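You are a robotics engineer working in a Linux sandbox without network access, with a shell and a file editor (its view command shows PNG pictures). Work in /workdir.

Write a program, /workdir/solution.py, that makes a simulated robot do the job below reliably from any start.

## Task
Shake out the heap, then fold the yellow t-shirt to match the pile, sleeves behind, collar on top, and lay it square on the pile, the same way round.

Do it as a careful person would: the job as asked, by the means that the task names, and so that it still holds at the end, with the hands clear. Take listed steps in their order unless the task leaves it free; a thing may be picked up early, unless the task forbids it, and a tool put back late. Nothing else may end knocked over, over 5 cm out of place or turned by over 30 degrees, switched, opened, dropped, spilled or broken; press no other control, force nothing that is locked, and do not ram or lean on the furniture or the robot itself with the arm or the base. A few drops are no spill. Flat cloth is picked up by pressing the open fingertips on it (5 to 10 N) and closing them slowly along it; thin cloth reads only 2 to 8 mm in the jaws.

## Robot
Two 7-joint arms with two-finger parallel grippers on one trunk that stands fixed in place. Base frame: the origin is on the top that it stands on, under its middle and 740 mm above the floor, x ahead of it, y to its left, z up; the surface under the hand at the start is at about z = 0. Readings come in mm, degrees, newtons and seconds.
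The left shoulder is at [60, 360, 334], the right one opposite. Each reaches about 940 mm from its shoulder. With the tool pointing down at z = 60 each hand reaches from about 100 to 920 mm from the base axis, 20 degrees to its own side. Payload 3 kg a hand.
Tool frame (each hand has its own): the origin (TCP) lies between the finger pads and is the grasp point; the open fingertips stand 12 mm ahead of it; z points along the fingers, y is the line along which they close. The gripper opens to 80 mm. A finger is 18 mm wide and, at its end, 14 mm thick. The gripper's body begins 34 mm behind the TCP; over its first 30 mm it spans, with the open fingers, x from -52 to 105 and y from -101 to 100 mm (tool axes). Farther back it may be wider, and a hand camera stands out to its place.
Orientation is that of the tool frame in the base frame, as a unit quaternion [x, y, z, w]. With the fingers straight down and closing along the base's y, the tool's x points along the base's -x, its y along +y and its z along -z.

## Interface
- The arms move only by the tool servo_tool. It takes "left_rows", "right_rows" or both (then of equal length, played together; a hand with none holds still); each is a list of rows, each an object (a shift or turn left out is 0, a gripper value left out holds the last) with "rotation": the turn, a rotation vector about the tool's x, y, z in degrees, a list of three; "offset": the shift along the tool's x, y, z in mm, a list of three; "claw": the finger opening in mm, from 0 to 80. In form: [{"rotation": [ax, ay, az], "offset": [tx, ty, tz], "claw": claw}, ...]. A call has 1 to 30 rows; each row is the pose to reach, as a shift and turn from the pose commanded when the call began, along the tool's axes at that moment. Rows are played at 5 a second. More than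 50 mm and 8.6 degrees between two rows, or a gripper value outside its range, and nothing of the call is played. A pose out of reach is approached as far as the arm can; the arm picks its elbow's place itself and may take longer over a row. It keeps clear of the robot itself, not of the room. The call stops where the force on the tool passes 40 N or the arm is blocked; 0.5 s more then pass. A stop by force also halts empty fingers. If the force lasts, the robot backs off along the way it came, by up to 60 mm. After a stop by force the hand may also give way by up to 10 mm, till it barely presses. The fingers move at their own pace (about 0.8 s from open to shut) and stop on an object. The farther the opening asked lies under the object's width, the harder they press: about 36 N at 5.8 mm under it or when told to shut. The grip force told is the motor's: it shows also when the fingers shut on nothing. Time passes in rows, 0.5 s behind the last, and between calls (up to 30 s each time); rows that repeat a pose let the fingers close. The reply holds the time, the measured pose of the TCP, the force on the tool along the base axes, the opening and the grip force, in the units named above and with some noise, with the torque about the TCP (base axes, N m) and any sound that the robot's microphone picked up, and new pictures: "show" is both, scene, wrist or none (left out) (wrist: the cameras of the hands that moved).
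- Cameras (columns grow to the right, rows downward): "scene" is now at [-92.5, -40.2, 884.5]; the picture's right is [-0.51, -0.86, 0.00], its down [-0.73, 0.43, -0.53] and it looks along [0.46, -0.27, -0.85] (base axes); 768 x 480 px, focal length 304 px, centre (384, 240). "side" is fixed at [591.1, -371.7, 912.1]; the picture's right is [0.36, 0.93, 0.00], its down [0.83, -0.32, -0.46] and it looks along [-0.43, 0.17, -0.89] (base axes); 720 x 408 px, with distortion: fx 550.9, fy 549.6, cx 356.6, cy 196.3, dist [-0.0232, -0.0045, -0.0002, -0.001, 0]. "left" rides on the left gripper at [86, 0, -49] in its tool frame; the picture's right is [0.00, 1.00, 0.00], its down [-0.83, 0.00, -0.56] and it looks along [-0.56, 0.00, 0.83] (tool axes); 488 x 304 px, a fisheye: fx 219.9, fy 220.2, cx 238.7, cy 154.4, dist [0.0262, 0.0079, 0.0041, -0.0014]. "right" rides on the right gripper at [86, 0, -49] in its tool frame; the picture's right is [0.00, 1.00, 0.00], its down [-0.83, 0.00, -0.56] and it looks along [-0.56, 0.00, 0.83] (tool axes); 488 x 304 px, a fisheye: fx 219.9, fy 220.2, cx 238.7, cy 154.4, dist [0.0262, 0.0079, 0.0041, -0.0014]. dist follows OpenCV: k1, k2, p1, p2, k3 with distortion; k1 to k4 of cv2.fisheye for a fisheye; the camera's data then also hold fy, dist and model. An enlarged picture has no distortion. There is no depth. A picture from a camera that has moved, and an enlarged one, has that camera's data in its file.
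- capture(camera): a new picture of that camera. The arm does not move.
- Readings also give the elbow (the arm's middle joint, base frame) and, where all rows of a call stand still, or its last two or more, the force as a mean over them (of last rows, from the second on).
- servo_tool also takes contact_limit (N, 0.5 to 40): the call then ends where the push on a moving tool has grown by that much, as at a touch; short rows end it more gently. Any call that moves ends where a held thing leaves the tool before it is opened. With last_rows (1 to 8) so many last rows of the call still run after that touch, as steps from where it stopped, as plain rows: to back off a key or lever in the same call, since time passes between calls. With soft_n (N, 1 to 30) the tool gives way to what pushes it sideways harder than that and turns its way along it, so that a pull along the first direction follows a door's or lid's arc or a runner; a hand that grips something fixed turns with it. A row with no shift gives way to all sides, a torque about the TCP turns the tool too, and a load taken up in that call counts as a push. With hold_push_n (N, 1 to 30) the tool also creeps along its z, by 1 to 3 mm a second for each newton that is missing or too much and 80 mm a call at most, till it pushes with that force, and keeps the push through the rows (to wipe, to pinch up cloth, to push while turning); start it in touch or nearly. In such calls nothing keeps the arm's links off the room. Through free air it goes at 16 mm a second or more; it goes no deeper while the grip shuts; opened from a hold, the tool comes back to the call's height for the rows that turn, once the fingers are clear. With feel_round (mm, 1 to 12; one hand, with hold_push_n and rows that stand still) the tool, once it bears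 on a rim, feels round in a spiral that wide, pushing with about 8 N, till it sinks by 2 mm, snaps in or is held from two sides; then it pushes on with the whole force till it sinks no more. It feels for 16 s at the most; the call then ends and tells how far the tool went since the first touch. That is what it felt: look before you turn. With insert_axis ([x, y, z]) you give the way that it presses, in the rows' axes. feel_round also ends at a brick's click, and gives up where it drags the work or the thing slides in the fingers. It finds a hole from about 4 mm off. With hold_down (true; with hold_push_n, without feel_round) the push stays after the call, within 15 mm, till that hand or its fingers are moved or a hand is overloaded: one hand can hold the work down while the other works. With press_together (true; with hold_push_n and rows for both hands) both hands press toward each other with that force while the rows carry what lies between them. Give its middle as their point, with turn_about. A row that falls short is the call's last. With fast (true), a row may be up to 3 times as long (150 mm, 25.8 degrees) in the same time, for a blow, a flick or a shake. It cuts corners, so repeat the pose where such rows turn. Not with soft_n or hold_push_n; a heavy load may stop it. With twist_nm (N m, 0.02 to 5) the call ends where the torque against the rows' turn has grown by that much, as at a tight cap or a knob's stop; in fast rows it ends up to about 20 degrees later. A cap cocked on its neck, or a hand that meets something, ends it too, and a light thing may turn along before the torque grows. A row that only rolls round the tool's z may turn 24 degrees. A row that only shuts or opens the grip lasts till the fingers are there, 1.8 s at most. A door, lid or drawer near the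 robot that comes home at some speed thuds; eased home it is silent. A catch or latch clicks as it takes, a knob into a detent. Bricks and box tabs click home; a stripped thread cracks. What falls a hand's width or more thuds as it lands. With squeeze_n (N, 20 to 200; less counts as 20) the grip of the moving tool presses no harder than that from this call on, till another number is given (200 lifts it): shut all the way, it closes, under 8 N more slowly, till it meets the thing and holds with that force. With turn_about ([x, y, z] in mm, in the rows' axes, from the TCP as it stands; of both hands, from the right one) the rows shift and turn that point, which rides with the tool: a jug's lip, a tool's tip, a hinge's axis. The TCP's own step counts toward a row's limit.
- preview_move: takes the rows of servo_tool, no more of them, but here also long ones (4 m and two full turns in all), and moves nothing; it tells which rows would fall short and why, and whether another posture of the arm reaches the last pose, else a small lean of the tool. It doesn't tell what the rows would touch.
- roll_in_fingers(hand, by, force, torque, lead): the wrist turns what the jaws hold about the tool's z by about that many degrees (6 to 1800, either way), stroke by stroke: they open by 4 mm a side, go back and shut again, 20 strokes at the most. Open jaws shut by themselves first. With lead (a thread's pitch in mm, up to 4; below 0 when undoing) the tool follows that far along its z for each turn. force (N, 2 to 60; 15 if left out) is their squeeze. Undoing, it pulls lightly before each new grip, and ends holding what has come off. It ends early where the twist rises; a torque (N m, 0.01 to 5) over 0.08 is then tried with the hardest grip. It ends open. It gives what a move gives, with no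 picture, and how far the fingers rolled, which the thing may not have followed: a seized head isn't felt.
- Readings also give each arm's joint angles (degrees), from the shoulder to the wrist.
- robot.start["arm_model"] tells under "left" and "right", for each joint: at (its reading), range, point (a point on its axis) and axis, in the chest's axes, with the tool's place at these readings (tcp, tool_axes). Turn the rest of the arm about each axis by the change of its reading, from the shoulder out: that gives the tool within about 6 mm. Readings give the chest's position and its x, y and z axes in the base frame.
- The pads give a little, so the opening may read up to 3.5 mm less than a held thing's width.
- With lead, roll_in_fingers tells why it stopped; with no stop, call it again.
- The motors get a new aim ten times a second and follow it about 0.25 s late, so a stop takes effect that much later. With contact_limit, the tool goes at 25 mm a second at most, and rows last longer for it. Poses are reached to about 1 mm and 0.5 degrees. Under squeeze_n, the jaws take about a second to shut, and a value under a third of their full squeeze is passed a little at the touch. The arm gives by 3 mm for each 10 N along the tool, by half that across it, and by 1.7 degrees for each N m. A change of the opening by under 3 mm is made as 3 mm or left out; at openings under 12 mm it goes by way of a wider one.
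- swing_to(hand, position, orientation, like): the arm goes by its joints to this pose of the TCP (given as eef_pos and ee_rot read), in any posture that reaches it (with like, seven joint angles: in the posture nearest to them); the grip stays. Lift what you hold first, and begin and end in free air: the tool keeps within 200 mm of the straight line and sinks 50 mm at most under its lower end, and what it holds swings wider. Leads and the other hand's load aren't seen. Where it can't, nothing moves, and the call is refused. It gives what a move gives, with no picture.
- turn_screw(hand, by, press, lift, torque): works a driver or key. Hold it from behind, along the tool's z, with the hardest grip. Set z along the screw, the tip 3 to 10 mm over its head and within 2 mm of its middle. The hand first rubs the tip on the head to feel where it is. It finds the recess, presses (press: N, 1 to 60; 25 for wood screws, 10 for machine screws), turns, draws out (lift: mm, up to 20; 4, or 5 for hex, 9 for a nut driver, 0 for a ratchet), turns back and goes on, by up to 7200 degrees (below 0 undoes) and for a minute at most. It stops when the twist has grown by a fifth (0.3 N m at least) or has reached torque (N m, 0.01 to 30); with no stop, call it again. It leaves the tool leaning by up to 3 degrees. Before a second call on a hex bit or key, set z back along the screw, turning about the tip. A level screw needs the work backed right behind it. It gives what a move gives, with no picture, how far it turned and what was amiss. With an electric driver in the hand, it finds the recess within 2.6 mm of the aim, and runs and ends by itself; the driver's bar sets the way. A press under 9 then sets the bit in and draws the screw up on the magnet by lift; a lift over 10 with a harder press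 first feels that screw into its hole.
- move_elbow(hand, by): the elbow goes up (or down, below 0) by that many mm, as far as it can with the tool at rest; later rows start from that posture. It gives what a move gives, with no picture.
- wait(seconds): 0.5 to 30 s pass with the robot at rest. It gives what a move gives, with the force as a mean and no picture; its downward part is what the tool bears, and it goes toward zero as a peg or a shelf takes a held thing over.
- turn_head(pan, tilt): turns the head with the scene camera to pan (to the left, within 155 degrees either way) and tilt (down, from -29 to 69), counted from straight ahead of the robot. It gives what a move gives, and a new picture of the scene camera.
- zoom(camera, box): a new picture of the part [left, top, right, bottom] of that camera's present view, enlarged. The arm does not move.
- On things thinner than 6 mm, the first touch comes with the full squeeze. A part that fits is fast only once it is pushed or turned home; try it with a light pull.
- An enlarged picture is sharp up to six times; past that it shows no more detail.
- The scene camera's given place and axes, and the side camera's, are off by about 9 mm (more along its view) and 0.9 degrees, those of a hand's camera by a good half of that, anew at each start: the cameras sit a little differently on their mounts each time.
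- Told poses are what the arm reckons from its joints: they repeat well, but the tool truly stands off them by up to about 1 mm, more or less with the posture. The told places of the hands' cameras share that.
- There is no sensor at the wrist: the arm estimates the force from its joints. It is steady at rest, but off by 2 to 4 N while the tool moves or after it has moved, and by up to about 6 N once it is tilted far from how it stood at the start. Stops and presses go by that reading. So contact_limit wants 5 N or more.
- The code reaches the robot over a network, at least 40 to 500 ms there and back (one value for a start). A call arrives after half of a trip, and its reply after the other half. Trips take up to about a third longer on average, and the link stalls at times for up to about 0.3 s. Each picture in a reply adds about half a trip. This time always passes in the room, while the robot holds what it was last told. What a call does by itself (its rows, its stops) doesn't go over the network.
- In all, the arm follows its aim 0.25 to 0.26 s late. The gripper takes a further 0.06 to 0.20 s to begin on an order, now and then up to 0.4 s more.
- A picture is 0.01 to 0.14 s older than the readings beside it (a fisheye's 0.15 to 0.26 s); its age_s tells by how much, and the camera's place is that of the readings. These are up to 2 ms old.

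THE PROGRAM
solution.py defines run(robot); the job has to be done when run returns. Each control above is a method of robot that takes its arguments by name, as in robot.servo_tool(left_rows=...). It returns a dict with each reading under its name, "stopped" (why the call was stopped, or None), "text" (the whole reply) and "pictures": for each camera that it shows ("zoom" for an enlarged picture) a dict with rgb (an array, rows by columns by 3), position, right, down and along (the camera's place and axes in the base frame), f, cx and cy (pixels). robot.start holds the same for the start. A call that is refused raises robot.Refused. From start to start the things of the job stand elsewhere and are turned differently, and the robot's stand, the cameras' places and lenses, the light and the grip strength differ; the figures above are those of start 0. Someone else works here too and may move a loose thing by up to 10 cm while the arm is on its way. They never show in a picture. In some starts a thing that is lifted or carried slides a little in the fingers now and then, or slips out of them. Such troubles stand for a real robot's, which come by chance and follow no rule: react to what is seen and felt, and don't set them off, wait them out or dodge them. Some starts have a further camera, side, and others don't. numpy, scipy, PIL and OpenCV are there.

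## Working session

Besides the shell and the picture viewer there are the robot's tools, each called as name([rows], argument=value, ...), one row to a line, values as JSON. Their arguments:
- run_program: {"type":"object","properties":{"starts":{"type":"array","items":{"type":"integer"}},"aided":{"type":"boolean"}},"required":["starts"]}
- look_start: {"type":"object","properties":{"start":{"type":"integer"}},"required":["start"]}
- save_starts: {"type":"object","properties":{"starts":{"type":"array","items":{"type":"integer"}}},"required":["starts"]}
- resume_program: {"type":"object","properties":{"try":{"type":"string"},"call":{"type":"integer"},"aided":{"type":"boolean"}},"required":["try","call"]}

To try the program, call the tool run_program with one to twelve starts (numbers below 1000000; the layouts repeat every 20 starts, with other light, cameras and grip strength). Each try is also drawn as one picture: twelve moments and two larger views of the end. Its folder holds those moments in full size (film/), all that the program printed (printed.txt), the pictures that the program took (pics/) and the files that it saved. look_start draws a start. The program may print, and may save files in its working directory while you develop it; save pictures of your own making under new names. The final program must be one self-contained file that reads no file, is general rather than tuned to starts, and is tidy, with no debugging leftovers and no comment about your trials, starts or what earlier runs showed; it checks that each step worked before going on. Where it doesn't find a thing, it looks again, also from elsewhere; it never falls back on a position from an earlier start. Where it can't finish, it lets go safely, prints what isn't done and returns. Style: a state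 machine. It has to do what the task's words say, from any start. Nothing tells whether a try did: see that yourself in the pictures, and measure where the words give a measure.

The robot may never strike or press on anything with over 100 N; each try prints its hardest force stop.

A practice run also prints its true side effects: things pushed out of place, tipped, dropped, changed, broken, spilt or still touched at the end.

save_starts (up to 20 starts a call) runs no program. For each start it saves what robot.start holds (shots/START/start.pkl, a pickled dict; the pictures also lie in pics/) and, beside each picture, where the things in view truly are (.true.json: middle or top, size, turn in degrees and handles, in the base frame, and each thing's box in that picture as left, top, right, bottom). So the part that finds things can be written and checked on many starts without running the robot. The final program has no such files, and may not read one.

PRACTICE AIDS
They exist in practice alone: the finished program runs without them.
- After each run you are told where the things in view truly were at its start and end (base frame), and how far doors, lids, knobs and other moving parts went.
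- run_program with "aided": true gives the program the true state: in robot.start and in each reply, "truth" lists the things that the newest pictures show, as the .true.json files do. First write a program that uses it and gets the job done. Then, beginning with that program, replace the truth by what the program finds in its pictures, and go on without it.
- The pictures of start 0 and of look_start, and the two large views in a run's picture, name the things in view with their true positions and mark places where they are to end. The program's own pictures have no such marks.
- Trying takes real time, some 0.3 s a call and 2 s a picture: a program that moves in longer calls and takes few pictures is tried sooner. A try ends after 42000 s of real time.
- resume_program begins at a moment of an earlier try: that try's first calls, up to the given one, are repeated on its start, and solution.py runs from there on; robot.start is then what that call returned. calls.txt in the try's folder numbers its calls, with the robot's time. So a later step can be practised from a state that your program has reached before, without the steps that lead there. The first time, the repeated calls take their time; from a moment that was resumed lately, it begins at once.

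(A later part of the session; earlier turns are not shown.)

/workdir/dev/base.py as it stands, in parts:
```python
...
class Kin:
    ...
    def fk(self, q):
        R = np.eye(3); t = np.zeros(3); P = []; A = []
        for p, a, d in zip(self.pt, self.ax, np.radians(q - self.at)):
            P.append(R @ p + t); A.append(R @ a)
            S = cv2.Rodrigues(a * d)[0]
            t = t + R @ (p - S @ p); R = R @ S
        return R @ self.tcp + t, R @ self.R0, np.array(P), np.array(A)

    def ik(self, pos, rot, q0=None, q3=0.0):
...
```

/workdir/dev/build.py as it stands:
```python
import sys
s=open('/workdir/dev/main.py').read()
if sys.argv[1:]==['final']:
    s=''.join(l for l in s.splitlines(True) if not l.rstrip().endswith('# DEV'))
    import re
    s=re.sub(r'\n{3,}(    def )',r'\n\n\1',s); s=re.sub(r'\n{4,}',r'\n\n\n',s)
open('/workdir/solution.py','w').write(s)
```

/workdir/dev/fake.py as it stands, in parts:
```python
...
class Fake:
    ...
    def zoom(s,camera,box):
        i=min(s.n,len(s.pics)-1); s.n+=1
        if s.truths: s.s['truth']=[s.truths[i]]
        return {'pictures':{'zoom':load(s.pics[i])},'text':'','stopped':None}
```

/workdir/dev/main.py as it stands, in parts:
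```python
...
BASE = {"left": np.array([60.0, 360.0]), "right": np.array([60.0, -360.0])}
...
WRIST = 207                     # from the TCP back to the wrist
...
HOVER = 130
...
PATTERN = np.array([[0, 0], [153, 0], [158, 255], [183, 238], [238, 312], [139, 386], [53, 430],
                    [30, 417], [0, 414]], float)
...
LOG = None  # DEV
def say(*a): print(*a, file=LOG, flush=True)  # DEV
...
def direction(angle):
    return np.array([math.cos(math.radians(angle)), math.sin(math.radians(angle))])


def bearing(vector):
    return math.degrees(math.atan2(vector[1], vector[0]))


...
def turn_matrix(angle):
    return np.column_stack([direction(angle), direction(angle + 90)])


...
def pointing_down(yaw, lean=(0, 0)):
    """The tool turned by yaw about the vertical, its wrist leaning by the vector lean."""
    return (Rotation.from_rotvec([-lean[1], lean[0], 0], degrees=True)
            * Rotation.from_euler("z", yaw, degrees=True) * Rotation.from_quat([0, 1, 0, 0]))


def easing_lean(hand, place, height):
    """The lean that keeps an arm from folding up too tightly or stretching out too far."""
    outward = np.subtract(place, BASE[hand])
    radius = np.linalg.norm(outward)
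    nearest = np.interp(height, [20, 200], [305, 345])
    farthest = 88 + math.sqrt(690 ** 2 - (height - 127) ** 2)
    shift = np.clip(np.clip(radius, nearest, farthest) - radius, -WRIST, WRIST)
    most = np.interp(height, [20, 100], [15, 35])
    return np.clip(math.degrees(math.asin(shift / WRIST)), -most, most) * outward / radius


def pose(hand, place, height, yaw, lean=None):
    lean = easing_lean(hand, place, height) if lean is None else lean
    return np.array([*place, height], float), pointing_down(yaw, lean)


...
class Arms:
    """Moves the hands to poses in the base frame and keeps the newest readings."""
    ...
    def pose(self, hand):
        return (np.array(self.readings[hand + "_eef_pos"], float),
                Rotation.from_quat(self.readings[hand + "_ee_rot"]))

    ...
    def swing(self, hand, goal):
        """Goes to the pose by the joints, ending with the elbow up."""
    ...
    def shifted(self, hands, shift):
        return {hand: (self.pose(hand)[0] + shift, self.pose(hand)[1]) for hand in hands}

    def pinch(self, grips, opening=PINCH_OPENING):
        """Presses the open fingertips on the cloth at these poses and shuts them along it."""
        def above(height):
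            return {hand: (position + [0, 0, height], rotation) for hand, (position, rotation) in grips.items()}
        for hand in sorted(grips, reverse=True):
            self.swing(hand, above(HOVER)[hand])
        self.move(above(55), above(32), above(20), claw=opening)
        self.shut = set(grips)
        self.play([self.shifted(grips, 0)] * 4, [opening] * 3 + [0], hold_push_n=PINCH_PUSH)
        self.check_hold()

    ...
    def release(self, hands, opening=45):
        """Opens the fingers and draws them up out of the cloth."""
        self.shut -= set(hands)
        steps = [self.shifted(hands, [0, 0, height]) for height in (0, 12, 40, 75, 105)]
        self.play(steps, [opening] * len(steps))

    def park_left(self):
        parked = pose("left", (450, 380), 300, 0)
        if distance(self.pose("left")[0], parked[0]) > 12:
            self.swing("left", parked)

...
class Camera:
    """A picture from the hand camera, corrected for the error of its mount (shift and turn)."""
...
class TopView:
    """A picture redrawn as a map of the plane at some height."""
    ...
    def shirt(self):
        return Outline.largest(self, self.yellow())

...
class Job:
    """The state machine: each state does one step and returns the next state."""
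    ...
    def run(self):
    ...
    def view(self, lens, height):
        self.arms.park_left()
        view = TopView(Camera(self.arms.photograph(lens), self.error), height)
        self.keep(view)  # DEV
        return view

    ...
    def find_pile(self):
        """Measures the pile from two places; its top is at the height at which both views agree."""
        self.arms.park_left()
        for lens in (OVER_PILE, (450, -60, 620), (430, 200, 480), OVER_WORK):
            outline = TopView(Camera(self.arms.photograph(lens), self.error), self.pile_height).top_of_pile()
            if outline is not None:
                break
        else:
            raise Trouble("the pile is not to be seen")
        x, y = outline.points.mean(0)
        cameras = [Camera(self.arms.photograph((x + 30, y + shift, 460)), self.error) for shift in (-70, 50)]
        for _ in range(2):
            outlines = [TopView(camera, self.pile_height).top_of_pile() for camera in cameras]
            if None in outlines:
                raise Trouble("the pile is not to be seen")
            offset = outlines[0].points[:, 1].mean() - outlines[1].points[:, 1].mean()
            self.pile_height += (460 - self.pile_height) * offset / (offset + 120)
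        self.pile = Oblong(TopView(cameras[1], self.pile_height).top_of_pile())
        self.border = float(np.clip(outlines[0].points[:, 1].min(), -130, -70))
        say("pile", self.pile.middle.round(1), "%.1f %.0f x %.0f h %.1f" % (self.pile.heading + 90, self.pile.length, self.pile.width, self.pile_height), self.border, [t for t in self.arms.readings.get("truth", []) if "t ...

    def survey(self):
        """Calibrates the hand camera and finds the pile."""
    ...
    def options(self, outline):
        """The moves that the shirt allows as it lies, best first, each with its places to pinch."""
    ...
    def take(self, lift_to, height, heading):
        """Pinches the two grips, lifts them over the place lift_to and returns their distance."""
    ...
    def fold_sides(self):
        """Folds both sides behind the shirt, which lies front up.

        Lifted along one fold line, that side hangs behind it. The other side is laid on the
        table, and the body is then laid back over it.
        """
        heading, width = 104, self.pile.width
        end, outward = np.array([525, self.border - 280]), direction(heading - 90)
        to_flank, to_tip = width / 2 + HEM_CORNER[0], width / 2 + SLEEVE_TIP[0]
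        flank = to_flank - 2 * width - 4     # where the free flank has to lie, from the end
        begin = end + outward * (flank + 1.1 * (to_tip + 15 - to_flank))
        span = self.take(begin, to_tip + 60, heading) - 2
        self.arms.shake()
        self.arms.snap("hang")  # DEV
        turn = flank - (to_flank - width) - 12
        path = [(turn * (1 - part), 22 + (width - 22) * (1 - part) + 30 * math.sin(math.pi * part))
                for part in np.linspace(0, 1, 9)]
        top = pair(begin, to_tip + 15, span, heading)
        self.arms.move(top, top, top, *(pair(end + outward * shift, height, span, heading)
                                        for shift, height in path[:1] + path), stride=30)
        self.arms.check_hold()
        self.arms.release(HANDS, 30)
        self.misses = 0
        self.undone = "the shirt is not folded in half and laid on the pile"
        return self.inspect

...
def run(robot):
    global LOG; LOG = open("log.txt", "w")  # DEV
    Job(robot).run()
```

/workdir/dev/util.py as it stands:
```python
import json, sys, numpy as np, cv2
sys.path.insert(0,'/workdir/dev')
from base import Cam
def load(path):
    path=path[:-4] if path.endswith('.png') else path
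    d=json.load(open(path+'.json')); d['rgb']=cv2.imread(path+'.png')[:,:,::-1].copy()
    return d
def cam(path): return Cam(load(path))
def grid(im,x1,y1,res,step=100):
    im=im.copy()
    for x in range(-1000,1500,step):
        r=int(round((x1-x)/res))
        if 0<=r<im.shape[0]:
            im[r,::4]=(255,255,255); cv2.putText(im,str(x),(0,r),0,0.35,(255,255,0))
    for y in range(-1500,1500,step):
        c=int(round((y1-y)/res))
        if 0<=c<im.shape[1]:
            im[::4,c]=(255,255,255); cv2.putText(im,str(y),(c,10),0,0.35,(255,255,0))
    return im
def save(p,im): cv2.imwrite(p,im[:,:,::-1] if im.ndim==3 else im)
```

View /tmp/a.png

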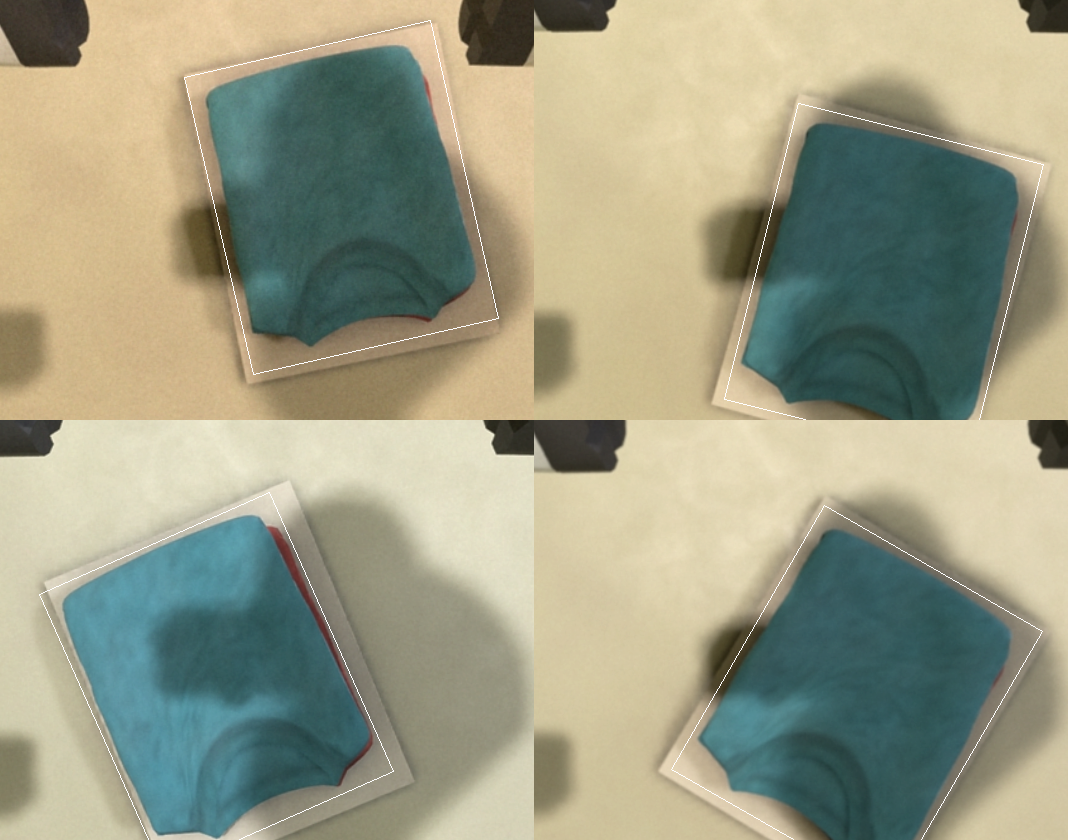

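```bash
cd /workdir; cat > dev/t_opt.py <<'EOF'
import sys,glob,json,time,numpy as np,cv2,io,os,types
sys.path.insert(0,'/workdir/dev')
import main as M
from util import load
os.makedirs('/tmp/w',exist_ok=True); os.chdir('/tmp/w')
rows=[]
for d in sys.argv[1:]:
    ims=[]
    for p in sorted(glob.glob(f'/workdir/runs/006_start{d}/pics/*zoom.png'))[:9]:
        M.LOG=io.StringIO()
        job=M.Job(types.SimpleNamespace(start={})); job.border=-90; job.pile=types.SimpleNamespace(width=178,length=212)
        v=M.TopView(M.Camera(load(p),np.zeros(6)),5); o=v.shirt()
        im=np.clip(v.rgb*(230/np.percentile(v.rgb,99)),0,255).astype(np.uint8)
        px=lambda q:tuple(((v.origin-q)/1.5)[::-1].round().astype(int).tolist())
        t=time.process_time(); st,g=next(job.options(o)); t=time.process_time()-t
        sc,a,org=json.load(open('fit_00.json'))
        pts=np.vstack([M.PATTERN,M.PATTERN[::-1]*[-1,1]])@M.turn_matrix(a).T+org
        cv2.polylines(im,[np.array([px(q) for q in pts])],True,(0,0,255),1)
        for q,c in zip(g[::-1],((255,0,0),(0,160,0))): cv2.circle(im,px(q),8,c,-1)
        cv2.putText(im,'%s %d %.1fs'%(st.__name__,sc,t),(5,30),0,1,(255,255,255),2)
        ims.append(cv2.resize(im,None,fx=.4,fy=.4,interpolation=cv2.INTER_AREA))
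    ims+=[np.zeros_like(ims[0])]*(9-len(ims)); rows.append(np.hstack(ims))
cv2.imwrite('/tmp/a.png',np.vstack(rows)[:,:,::-1])
EOF
python3 dev/t_opt.py 0 1 2 3 4 5
```

```text
(no output)
```

View /tmp/a.png

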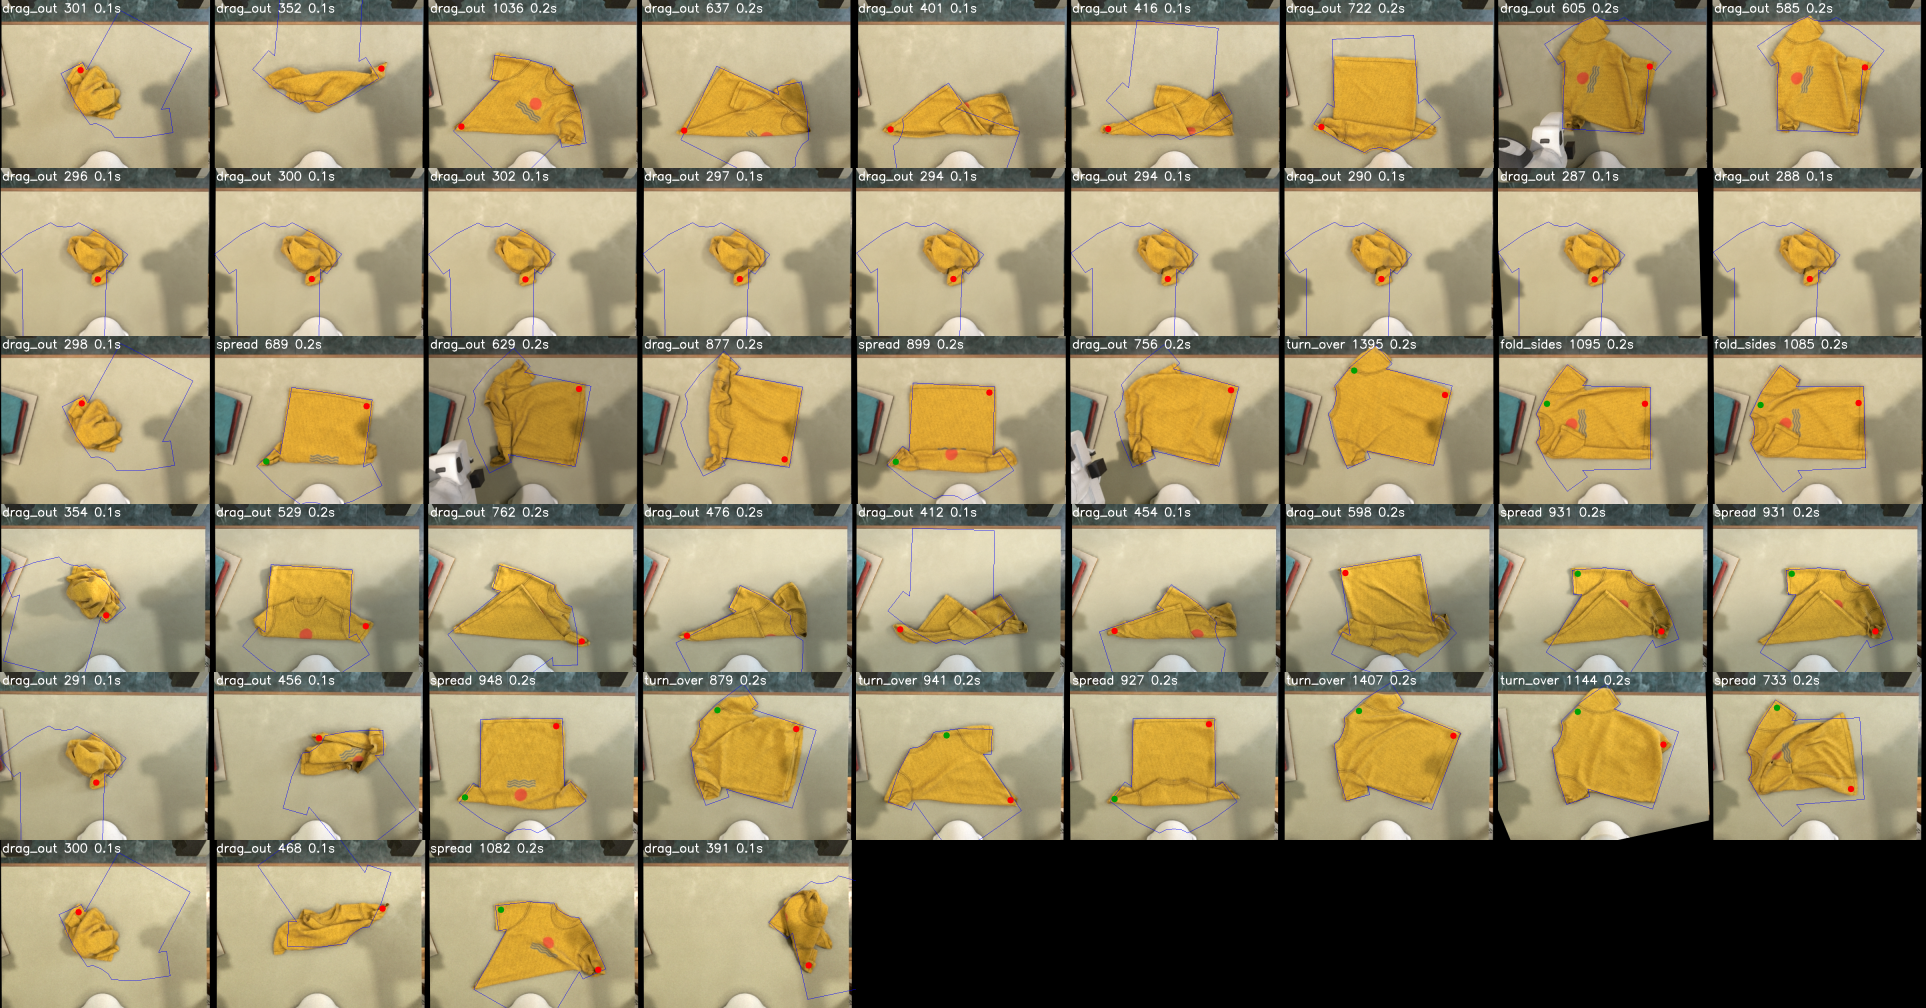

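```bash
cd /workdir; cat > dev/fake.py <<'EOF'
"""A kinematic stand-in for the robot, to catch crashes and row limit errors before a slow run."""
import pickle, json, sys, os, numpy as np, cv2, glob
from scipy.spatial.transform import Rotation as Rot
sys.path.insert(0,'/workdir/dev')
from util import load
from base import Kin
class Refused(Exception): pass
class Fake:
    Refused=Refused
    def __init__(s, pics=(), start=0):
        s.start=pickle.load(open(f'/workdir/shots/{start}/start.pkl','rb')); s.s=dict(s.start); s.pics=list(pics); s.n=0
        s.K={h:Kin(s.start['arm_model'][h],np.array(s.start['chest position'])) for h in ('left','right')}
        s.q={h:s.K[h].at for h in s.K}; s.trace=[]
    def out(s,**k):
        o=dict(s.s); o.update(stopped=None,text='',pictures={}); o.update(k); return o
    def put(s,h,p,r,q0):
        q=s.K[h].ik(p,r,q0)
        if q is None: print('   IK?',h,p.round(),r.apply([0,0,1]).round(2),np.round(q0))
        else:
            s.q[h]=q; e=s.K[h].fk(q)[2][3]; s.s[h+'_elbow']=e.tolist(); s.s[h+'_joint angles']=q.tolist()
            if e[0]<-110: print('   ELBOW',h,p.round(),e.round())
            m=np.minimum(q-s.K[h].rng[:,0],s.K[h].rng[:,1]-q)
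            if m.min()<4: print('   LIMIT',h,p.round(),q.round())
        s.s[h+'_eef_pos']=p.tolist(); s.s[h+'_ee_rot']=r.as_quat().tolist()
    def servo_tool(s,left_rows=None,right_rows=None,fast=False,**k):
        if left_rows and right_rows: assert len(left_rows)==len(right_rows)
        for h,rows in (('left',left_rows),('right',right_rows)):
            if not rows: continue
            assert len(rows)<=30
            p0=np.array(s.s[h+'_eef_pos']); r0=Rot.from_quat(s.s[h+'_ee_rot']); pp,rp=p0,r0
            for row in rows:
                p=p0+r0.apply(row.get('offset',[0,0,0])); r=r0*Rot.from_rotvec(row.get('rotation',[0,0,0]),degrees=True)
                f=3 if fast else 1
                assert np.linalg.norm(p-pp)<=50*f and np.degrees((r*rp.inv()).magnitude())<=8.6*f,(np.linalg.norm(p-pp),np.degrees((r*rp.inv()).magnitude()))
                pp,rp=p,r
                s.put(h,p,r,s.q[h]); s.trace.append((h,p,r))
                if 'claw' in row: s.s[h+'_grip_width']=max(row['claw'],3.0)
                if 'contact_limit' in k and row is rows[min(3,len(rows)-1)]: break
            if 'hold_push_n' in k: s.s[h+'_eef_pos'][2]=12.5
        s.s['time_s']+=0.7+0.2*len(left_rows or right_rows)
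        return s.out()
    def preview_move(s,**k): return {'text':'every row is in reach'}
    def wait(s,seconds): return s.out()
    def move_elbow(s,hand,by): return s.out()
    def swing_to(s,hand,position,orientation,like=None):
        s.put(hand,np.array(position),Rot.from_quat(orientation),np.array(like))
        d=s.q[hand]-like
        if abs(d[[0,6]]).max()>35: print('   LIKE',hand,np.round(position),np.round(like),s.q[hand].round())
        s.s['time_s']+=2.5
        return s.out()
    def capture(s,camera): return {'pictures':{camera:{'rgb':np.zeros((4,4,3),np.uint8)}}}
    def zoom(s,camera,box):
        i=min(s.n,len(s.pics)-1); s.n+=1
        return {'pictures':{'zoom':load(s.pics[i])},'text':'','stopped':None}
EOF
cat > dev/t_move.py <<'EOF'
import sys,glob,json,time,numpy as np,cv2,io,os,types
sys.path.insert(0,'/workdir/dev')
import main as M
from fake import Fake
os.makedirs('/tmp/w',exist_ok=True); os.chdir('/tmp/w')
M.LOG=open('log.txt','w')
P=sorted(glob.glob('/workdir/runs/007_start2/pics/*zoom.png'))
f=Fake(P[:5]+[P[6],P[5],P[6]],2); job=M.Job(f)
print('survey'); job.survey(); print(job.pile.middle,job.pile.heading,job.pile_height,job.border,f.s['time_s'])
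job.pile_height=50
A=np.array
def go(name,*g):
    t=f.s['time_s']; print(name,g); job.view(M.OVER_WORK,5); job.grips=[A(x,float) for x in g]; getattr(job,name)(); print('   sim %.0f s'%(f.s['time_s']-t))
go('drag_out',(400,-300)); go('drag_out',(290,-400)); go('drag_out',(560,-620)); go('drag_out',(240,-140))
go('spread',(430,-170),(420,-590)); go('spread',(230,-130),(560,-520)); go('spread',(540,-200),(290,-590)); go('spread',(230,-130),(290,-590))
go('turn_over',(520,-200),(520,-570)); go('fold_sides',(450,-210),(470,-580))
for c,h in (((366,38),-30),((444,169),24),((366,169),24),((444,38),-30),((366,38),24),((366,169),-30)):
    job.pile.middle=A(c,float); job.pile.heading=h; print(c,h)
    go('lay_on_pile',(350,-250),(470,-215)) if 0 else go('lay_on_pile',(470,-215),(335,-250))
EOF
python3 dev/t_move.py 2>&1 | head -150
```

```text
survey
[368.21022729  33.58507091] -14.125068664550781 25.62281350844451 -70.0 22.5
drag_out ((400, -300),)
   sim 20 s
drag_out ((290, -400),)
   LIMIT right [ 290. -400.  130.] [-10. -17.   0. 170.   0.  50.   0.]
   LIMIT right [ 290. -400.   92.] [-10.  -8.   0. 170.   0.  40.   0.]
   LIMIT right [ 299. -381.   79.] [ -5.  -5.   0. 170.   1.  35.   2.]
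   LIMIT right [ 307. -361.  116.] [ -1. -14.   0. 170.   2.  43.   5.]
   sim 20 s
drag_out ((560, -620),)
   sim 21 s
drag_out ((240, -140),)
   LIMIT right [ 240. -140.  130.] [ 51. -16.   0. 171.  -0.  33.  -0.]
   LIMIT right [ 240. -140.   92.] [ 51.  -7.   0. 171.  -0.  24.  -0.]
   LIMIT right [ 240. -140.   55.] [ 51.   3.   0. 170.  -0.  15.  -0.]
   LIMIT right [ 252. -139.   79.] [ 49.  -2.   0. 170.   1.  19.   5.]
   LIMIT right [ 264. -139.  116.] [ 47. -11.   0. 170.   1.  27.  10.]
   sim 20 s
spread ((430, -170), (420, -590))
   sim 25 s
spread ((230, -130), (560, -520))
   sim 27 s
spread ((540, -200), (290, -590))
   sim 27 s
spread ((230, -130), (290, -590))
   sim 27 s
turn_over ((520, -200), (520, -570))
   LIMIT right [ 266. -553.   36.] [ -43.    9.    0.  170.    0.    8. -138.]
   LIMIT right [ 266. -553.   64.] [ -43.    1.    0.  172.    0.   14. -138.]
   IK? right [ 266. -553.   99.] [-0.08  0.08 -0.99] [ -43.    1.    0.  172.    0.   14. -138.]
   IK? right [ 266. -553.  129.] [-0.08  0.08 -0.99] [ -43.    1.    0.  172.    0.   14. -138.]
   sim 25 s
fold_sides ((450, -210), (470, -580))
   sim 26 s
(366, 38) -30
lay_on_pile ((470, -215), (335, -250))
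   IK? right [ 335. -250.  130.] [ 0.03  0.01 -1.  ] [ 22.   0.   0. 120.   0.  60.   7.]
   IK? right [ 335. -250.   92.] [ 0.03  0.01 -1.  ] [ -1.   4.   0.  78.  -1. 132.  -1.]
   IK? right [ 335. -250.   55.] [ 0.03  0.01 -1.  ] [ -1.   4.   0.  78.  -1. 132.  -1.]
   LIMIT right [ 335. -250.   32.] [ 23.  12.   0. 172.   3.  -6.   6.]
   LIMIT right [ 335. -250.   20.] [ 23.  16.   0. 171.   2.  -9.   6.]
   LIMIT right [ 335. -250.   20.] [ 23.  16.   0. 171.   2.  -9.   6.]
   LIMIT right [ 335. -250.   20.] [ 23.  16.   0. 171.   2.  -9.   6.]
   LIMIT right [ 335. -250.   20.] [ 23.  16.   0. 171.   2.  -9.   6.]
   LIMIT right [ 335. -250.   20.] [ 23.  16.   0. 171.   2.  -9.   6.]
   IK? right [ 335. -250.   43.] [ 0.03  0.01 -1.  ] [ 23.  16.   0. 171.   2.  -9.   6.]
   IK? right [ 340. -256.   80.] [ 0.04  0.01 -1.  ] [ 23.  16.   0. 171.   2.  -9.   6.]
   IK? right [ 344. -261.  117.] [ 0.05  0.02 -1.  ] [ 23.  16.   0. 171.   2.  -9.   6.]
   IK? right [ 349. -267.  154.] [ 0.05  0.03 -1.  ] [ 23.  16.   0. 171.   2.  -9.   6.]
   IK? right [ 355. -272.  189.] [ 0.05  0.04 -1.  ] [ 23.  16.   0. 171.   2.  -9.   6.]
   LIMIT right [ 361. -277.  223.] [ 15. -36.   0. 171.   3.  41. -27.]
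   sim 29 s
(444, 169) 24
lay_on_pile ((470, -215), (335, -250))
   IK? right [ 335. -250.  130.] [ 0.03  0.01 -1.  ] [ 22.   0.   0. 120.   0.  60.   7.]
   IK? right [ 335. -250.   92.] [ 0.03  0.01 -1.  ] [ -1.   4.   0.  78.  -1. 132.  -1.]
   IK? right [ 335. -250.   55.] [ 0.03  0.01 -1.  ] [ -1.   4.   0.  78.  -1. 132.  -1.]
   LIMIT right [ 335. -250.   32.] [ 23.  12.   0. 172.   3.  -6.   6.]
   LIMIT right [ 335. -250.   20.] [ 23.  16.   0. 171.   2.  -9.   6.]
   LIMIT right [ 335. -250.   20.] [ 23.  16.   0. 171.   2.  -9.   6.]
   LIMIT right [ 335. -250.   20.] [ 23.  16.   0. 171.   2.  -9.   6.]
   LIMIT right [ 335. -250.   20.] [ 23.  16.   0. 171.   2.  -9.   6.]
   LIMIT right [ 335. -250.   20.] [ 23.  16.   0. 171.   2.  -9.   6.]
   IK? right [ 335. -250.   43.] [ 0.03  0.01 -1.  ] [ 23.  16.   0. 171.   2.  -9.   6.]
   IK? right [ 340. -256.   80.] [ 0.04  0.01 -1.  ] [ 23.  16.   0. 171.   2.  -9.   6.]
   IK? right [ 344. -261.  117.] [ 0.05  0.02 -1.  ] [ 23.  16.   0. 171.   2.  -9.   6.]
   IK? right [ 349. -267.  154.] [ 0.05  0.03 -1.  ] [ 23.  16.   0. 171.   2.  -9.   6.]
   IK? right [ 355. -272.  189.] [ 0.05  0.04 -1.  ] [ 23.  16.   0. 171.   2.  -9.   6.]
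   LIMIT right [ 361. -277.  223.] [ 15. -36.   0. 171.   3.  41. -27.]
   LIMIT left [352. 204. 126.] [ 29. -11.   0. 170.  12.  17. -49.]
   LIMIT left [352. 204. 161.] [ 28. -19.   0. 170.   9.  26. -46.]
   sim 29 s
(366, 169) 24
lay_on_pile ((470, -215), (335, -250))
   IK? right [ 335. -250.  130.] [ 0.03  0.01 -1.  ] [ 22.   0.   0. 120.   0.  60.   7.]
   IK? right [ 335. -250.   92.] [ 0.03  0.01 -1.  ] [ -1.   4.   0.  78.  -1. 132.  -1.]
   IK? right [ 335. -250.   55.] [ 0.03  0.01 -1.  ] [ -1.   4.   0.  78.  -1. 132.  -1.]
   LIMIT right [ 335. -250.   32.] [ 23.  12.   0. 172.   3.  -6.   6.]
   LIMIT right [ 335. -250.   20.] [ 23.  16.   0. 171.   2.  -9.   6.]
   LIMIT right [ 335. -250.   20.] [ 23.  16.   0. 171.   2.  -9.   6.]
   LIMIT right [ 335. -250.   20.] [ 23.  16.   0. 171.   2.  -9.   6.]
   LIMIT right [ 335. -250.   20.] [ 23.  16.   0. 171.   2.  -9.   6.]
   LIMIT right [ 335. -250.   20.] [ 23.  16.   0. 171.   2.  -9.   6.]
   IK? right [ 335. -250.   43.] [ 0.03  0.01 -1.  ] [ 23.  16.   0. 171.   2.  -9.   6.]
   IK? right [ 340. -256.   80.] [ 0.04  0.01 -1.  ] [ 23.  16.   0. 171.   2.  -9.   6.]
   IK? right [ 344. -261.  117.] [ 0.05  0.02 -1.  ] [ 23.  16.   0. 171.   2.  -9.   6.]
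   IK? right [ 349. -267.  154.] [ 0.05  0.03 -1.  ] [ 23.  16.   0. 171.   2.  -9.   6.]
   IK? right [ 355. -272.  189.] [ 0.05  0.04 -1.  ] [ 23.  16.   0. 171.   2.  -9.   6.]
   LIMIT right [ 361. -277.  223.] [ 15. -36.   0. 171.   3.  41. -27.]
   sim 29 s
(444, 38) -30
lay_on_pile ((470, -215), (335, -250))
   IK? right [ 335. -250.  130.] [ 0.03  0.01 -1.  ] [ 22.   0.   0. 120.   0.  60.   7.]
   IK? right [ 335. -250.   92.] [ 0.03  0.01 -1.  ] [ -1.   4.   0.  78.  -1. 132.  -1.]
   IK? right [ 335. -250.   55.] [ 0.03  0.01 -1.  ] [ -1.   4.   0.  78.  -1. 132.  -1.]
   LIMIT right [ 335. -250.   32.] [ 23.  12.   0. 172.   3.  -6.   6.]
   LIMIT right [ 335. -250.   20.] [ 23.  16.   0. 171.   2.  -9.   6.]
   LIMIT right [ 335. -250.   20.] [ 23.  16.   0. 171.   2.  -9.   6.]
   LIMIT right [ 335. -250.   20.] [ 23.  16.   0. 171.   2.  -9.   6.]
   LIMIT right [ 335. -250.   20.] [ 23.  16.   0. 171.   2.  -9.   6.]
   LIMIT right [ 335. -250.   20.] [ 23.  16.   0. 171.   2.  -9.   6.]
   IK? right [ 335. -250.   43.] [ 0.03  0.01 -1.  ] [ 23.  16.   0. 171.   2.  -9.   6.]
   IK? right [ 340. -256.   80.] [ 0.04  0.01 -1.  ] [ 23.  16.   0. 171.   2.  -9.   6.]
   IK? right [ 344. -261.  117.] [ 0.05  0.02 -1.  ] [ 23.  16.   0. 171.   2.  -9.   6.]
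   IK? right [ 349. -267.  154.] [ 0.05  0.03 -1.  ] [ 23.  16.   0. 171.   2.  -9.   6.]
   IK? right [ 355. -272.  189.] [ 0.05  0.04 -1.  ] [ 23.  16.   0. 171.   2.  -9.   6.]
   LIMIT right [ 361. -277.  223.] [ 15. -36.   0. 171.   3.  41. -27.]
   sim 28 s
(366, 38) 24
lay_on_pile ((470, -215), (335, -250))
   IK? right [ 335. -250.  130.] [ 0.03  0.01 -1.  ] [ 22.   0.   0. 120.   0.  60.   7.]
   IK? right [ 335. -250.   92.] [ 0.03  0.01 -1.  ] [ -1.   4.   0.  78.  -1. 132.  -1.]
   IK? right [ 335. -250.   55.] [ 0.03  0.01 -1.  ] [ -1.   4.   0.  78.  -1. 132.  -1.]
   LIMIT right [ 335. -250.   32.] [ 23.  12.   0. 172.   3.  -6.   6.]
   LIMIT right [ 335. -250.   20.] [ 23.  16.   0. 171.   2.  -9.   6.]
   LIMIT right [ 335. -250.   20.] [ 23.  16.   0. 171.   2.  -9.   6.]
   LIMIT right [ 335. -250.   20.] [ 23.  16.   0. 171.   2.  -9.   6.]
   LIMIT right [ 335. -250.   20.] [ 23.  16.   0. 171.   2.  -9.   6.]
   LIMIT right [ 335. -250.   20.] [ 23.  16.   0. 171.   2.  -9.   6.]
   IK? right [ 335. -250.   43.] [ 0.03  0.01 -1.  ] [ 23.  16.   0. 171.   2.  -9.   6.]
   IK? right [ 340. -256.   80.] [ 0.04  0.01 -1.  ] [ 23.  16.   0. 171.   2.  -9.   6.]
   IK? right [ 344. -261.  117.] [ 0.05  0.02 -1.  ] [ 23.  16.   0. 171.   2.  -9.   6.]
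   IK? right [ 349. -267.  154.] [ 0.05  0.03 -1.  ] [ 23.  16.   0. 171.   2.  -9.   6.]
   IK? right [ 355. -272.  189.] [ 0.05  0.04 -1.  ] [ 23.  16.   0. 171.   2.  -9.   6.]
   LIMIT right [ 361. -277.  223.] [ 15. -36.   0. 171.   3.  41. -27.]
   sim 28 s
(366, 169) -30
lay_on_pile ((470, -215), (335, -250))
   IK? right [ 335. -250.  130.] [ 0.03  0.01 -1.  ] [ 22.   0.   0. 120.   0.  60.   7.]
   IK? right [ 335. -250.   92.] [ 0.03  0.01 -1.  ] [ -1.   4.   0.  78.  -1. 132.  -1.]
   IK? right [ 335. -250.   55.] [ 0.03  0.01 -1.  ] [ -1.   4.   0.  78.  -1. 132.  -1.]
   LIMIT right [ 335. -250.   32.] [ 23.  12.   0. 172.   3.  -6.   6.]
   LIMIT right [ 335. -250.   20.] [ 23.  16.   0. 171.   2.  -9.   6.]
   LIMIT right [ 335. -250.   20.] [ 23.  16.   0. 171.   2.  -9.   6.]
   LIMIT right [ 335. -250.   20.] [ 23.  16.   0. 171.   2.  -9.   6.]
   LIMIT right [ 335. -250.   20.] [ 23.  16.   0. 171.   2.  -9.   6.]
   LIMIT right [ 335. -250.   20.] [ 23.  16.   0. 171.   2.  -9.   6.]
   IK? right [ 335. -250.   43.] [ 0.03  0.01 -1.  ] [ 23.  16.   0. 171.   2.  -9.   6.]
   IK? right [ 340. -256.   80.] [ 0.04  0.01 -1.  ] [ 23.  16.   0. 171.   2.  -9.   6.]
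   IK? right [ 344. -261.  117.] [ 0.05  0.02 -1.  ] [ 23.  16.   0. 171.   2.  -9.   6.]
   IK? right [ 349. -267.  154.] [ 0.05  0.03 -1.  ] [ 23.  16.   0. 171.   2.  -9.   6.]
   IK? right [ 355. -272.  189.] [ 0.05  0.04 -1.  ] [ 23.  16.   0. 171.   2.  -9.   6.]
   LIMIT right [ 361. -277.  223.] [ 15. -36.   0. 171.   3.  41. -27.]
   LIMIT left [341. 264.  98.] [  19.   -7.    0.  170.   15.   24. -116.]
   LIMIT left [341. 264. 126.] [  18.  -14.    0.  170.   12.   31. -113.]
   sim 30 s
```

```bash
cd /workdir; python3 - <<'EOF'
s=open('dev/main.py').read()
def rep(a,b):
    global s
    assert s.count(a)==1,(s.count(a),a)
    s=s.replace(a,b)
rep('''def easing_lean(hand, place, height):
    """The lean that keeps an arm from folding up too tightly or stretching out too far."""
    outward = np.subtract(place, BASE[hand])
    radius = np.linalg.norm(outward)
    nearest = np.interp(height, [20, 200], [305, 345])
    farthest = 88 + math.sqrt(690 ** 2 - (height - 127) ** 2)
    shift = np.clip(np.clip(radius, nearest, farthest) - radius, -WRIST, WRIST)
    most = np.interp(height, [20, 100], [15, 35])
    return np.clip(math.degrees(math.asin(shift / WRIST)), -most, most) * outward / radius
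''','''def easing(hand, wrist, height):
    """The shift of a wrist that keeps its arm from folding up too tightly or stretching out too far."""
    outward = np.subtract(wrist, BASE[hand])
    radius = np.linalg.norm(outward)
    nearest = np.interp(height, [20, 200], [305, 345])
    farthest = 88 + math.sqrt(690 ** 2 - (height - 127) ** 2)
    return (np.clip(radius, nearest, farthest) - radius) * outward / radius


def easing_lean(hand, place, height):
    shift = easing(hand, place, height)
    lean = math.degrees(math.asin(min(1, np.linalg.norm(shift) / WRIST)))
    return min(lean, np.interp(height, [20, 100], [15, 35])) * direction(bearing(shift))


def raised(poses, height):
    """The poses lifted together and, once clear of the cloth, shifted to ease the arms."""
    shift = sum(easing(hand, (position - rotation.apply([0, 0, WRIST]))[:2], position[2] + height)
                for hand, (position, rotation) in poses.items()) * np.interp(height, [35, 100], [0, 1])
    return {hand: (position + [*shift, height], rotation) for hand, (position, rotation) in poses.items()}
''')
rep('''        def above(height):
            return {hand: (position + [0, 0, height], rotation) for hand, (position, rotation) in grips.items()}
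        for hand in sorted(grips, reverse=True):
            self.swing(hand, above(HOVER)[hand])
        self.move(above(55), above(32), above(20), claw=opening)
''','''        for hand in sorted(grips, reverse=True):
            self.swing(hand, raised(grips, HOVER)[hand])
        self.move(*(raised(grips, height) for height in (60, 33, 20)), claw=opening)
''')
rep('''        steps = [self.shifted(hands, [0, 0, height]) for height in (0, 12, 40, 75, 105)]
''','''        steps = [raised(self.shifted(hands, 0), height) for height in (0, 12, 35, 60, 85, 105)]
''')
rep('''            offset = outlines[0].points[:, 1].mean() - outlines[1].points[:, 1].mean()
            self.pile_height += (460 - self.pile_height) * offset / (offset + 120)
''','''            offset = outlines[0].points[:, 1].mean() - outlines[1].points[:, 1].mean()
            apart = cameras[1].position[1] - cameras[0].position[1]
            self.pile_height += (cameras[0].position[2] - self.pile_height) * offset / (offset + apart)
''')
rep("heading, width = 104, self.pile.width","heading, width = 98, self.pile.width")
rep("np.array([525, self.border - 280])","np.array([548, self.border - 280])")
open('dev/main.py','w').write(s)
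EOF
sed -i 's/go(.lay_on_pile.,(350,-250),(470,-215)) if 0 else go(.lay_on_pile.,(470,-215),(335,-250))/go("lay_on_pile",(508,-195),(370,-214))/' dev/t_move.py
python3 dev/t_move.py 2>&1 | grep -v LIMIT | head -40
cat > dev/dry.py <<'EOF'

# ---- dry run: previews the true rows, plays them kept above the heap
_play = Arms.play
def play(self, steps, claws=None, may_stop=False, **options):
    if "hold_push_n" in options: return
    rows = {}
    for hand in steps[0]:
        origin, frame = self.pose(hand)
        rows[hand + "_rows"] = [{"offset": frame.inv().apply(s[hand][0] - origin).tolist(), "rotation": (frame.inv() * s[hand][1]).as_rotvec(degrees=True).tolist()} for s in steps[:30]]
    text = self.robot.preview_move(**rows)["text"]
    if "every row is in reach" not in text: say("   PREVIEW", text[:400])
    low = any(s[h][0][2] < 125 and s[h][0][1] < -100 for s in steps for h in s)
    if low:
        steps = [{h: (np.maximum(s[h][0], [-1e3, -1e3, 125]), s[h][1]) for h in s} for s in steps]
    if "contact_limit" in options: steps = steps[:2]
    try:
        _play(self, steps, claws, may_stop, **options)
    except Trouble as t:
        say("   STOP", t)
Arms.play = play
_move = Arms.move
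def move(self, *w, **k):
    try: _move(self, *w, **k)
    except Trouble as t: pass
Arms.move = move
Arms.check_hold = lambda self: None
Arms.snap = lambda self, tag: None
Arms.shake = lambda self: None
def run(robot):
    global LOG; LOG = open("log.txt", "w")
    job = Job(robot); job.survey(); A = np.array
    def go(name, *g):
        say(name.upper(), g); job.grips = [A(x, float) for x in g]
        try:
            job.arms.park_left(); job.arms.swing("right", (A([417., -370, 560]), pointing_down(0, (34, 0)))); getattr(job, name)()
        except Trouble as t: say("TROUBLE", t)
    b = job.border
    go("lay_on_pile", (508, b - 125), (370, b - 144)); job.check_pile = None
    go("fold_sides", (450, b - 140), (470, b - 510))
    go("turn_over", (520, b - 130), (520, b - 500))
    go("spread", (230, b - 60), (560, b - 450))
    go("spread", (540, b - 130), (290, b - 520))
    go("drag_out", (290, -400))
EOF
python3 dev/build.py; cat dev/dry.py >> solution.py; python3 -c "import solution"
```

```text
survey
[370.17634786  36.22673337] -13.755722045898438 42.63935941949911 -70.0 22.5
drag_out ((400, -300),)
   sim 20 s
drag_out ((290, -400),)
   sim 21 s
drag_out ((560, -620),)
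   sim 21 s
drag_out ((240, -140),)
   sim 20 s
spread ((430, -170), (420, -590))
   sim 25 s
spread ((230, -130), (560, -520))
   sim 27 s
spread ((540, -200), (290, -590))
   sim 28 s
spread ((230, -130), (290, -590))
   sim 28 s
turn_over ((520, -200), (520, -570))
   sim 25 s
fold_sides ((450, -210), (470, -580))
   IK? left [ 580. -168.  438.] [ 0.  0. -1.] [ 50.  26.   0.  74.  -0.  80. -32.]
   IK? left [ 580. -168.  438.] [ 0.  0. -1.] [ 50.  26.   0.  74.  -0.  80. -32.]
   IK? left [ 580. -168.  438.] [ 0.  0. -1.] [ 52.  21.   0.  86.  -0.  73. -30.]
   IK? left [ 580. -168.  438.] [ 0.  0. -1.] [ 52.  21.   0.  86.  -0.  73. -30.]
   sim 27 s
(366, 38) -30
lay_on_pile ((508, -195), (370, -214))
   sim 28 s
(444, 169) 24
lay_on_pile ((508, -195), (370, -214))
   sim 29 s
(366, 169) 24
lay_on_pile ((508, -195), (370, -214))
   sim 29 s
(444, 38) -30
lay_on_pile ((508, -195), (370, -214))
   sim 28 s
(366, 38) 24
lay_on_pile ((508, -195), (370, -214))
```

```bash
cd /workdir; python3 - <<'EOF'
s=open('dev/main.py').read()
a="span = self.take(begin, to_tip + 60, heading) - 2"
assert a in s
s=s.replace(a,"span = self.take(begin - 70 * outward, to_tip + 60, heading) - 2")
open('dev/main.py','w').write(s)
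EOF
python3 dev/t_move.py 2>&1 | grep -v LIMIT | grep -c IK; python3 dev/build.py; cat dev/dry.py >> solution.py
python3 - <<'EOF'
import json,glob
for n in range(20):
    T=json.load(open(glob.glob(f'/workdir/shots/{n}/pics/*scene.true.json')[0])); T=T if isinstance(T,list) else T.get('things',T)
    t=[t for t in T if 'teal' in t['name']][0]; print(n,t['centre'][:2],t['yaw'],'side' if glob.glob(f'/workdir/shots/{n}/pics/*side.png') else '',end=' | ')
EOF
```

```text
0
0 [420.0, 117.0] 103.0 side | 1 [393.0, 162.0] 91.0 side | 2 [369.0, 38.0] 76.0 side | 3 [422.0, 75.0] 68.0 side | 4 [409.0, 111.0] 99.0 side | 5 [373.0, 139.0] 112.0 side | 6 [417.0, 143.0] 109.0 side | 7 [383.0, 138.0] 114.0 side | 8 [444.0, 94.0] 87.0 side | 9 [370.0, 58.0] 60.0 side | 10 [433.0, 101.0] 78.0 side | 11 [423.0, 61.0] 93.0 side | 12 [444.0, 58.0] 79.0 side | 13 [423.0, 80.0] 79.0 side | 14 [432.0, 44.0] 103.0 side | 15 [436.0, 98.0] 96.0 side | 16 [366.0, 169.0] 110.0 side | 17 [405.0, 60.0] 88.0 side | 18 [416.0, 126.0] 106.0 side | 19 [420.0, 82.0] 83.0 side | 
```

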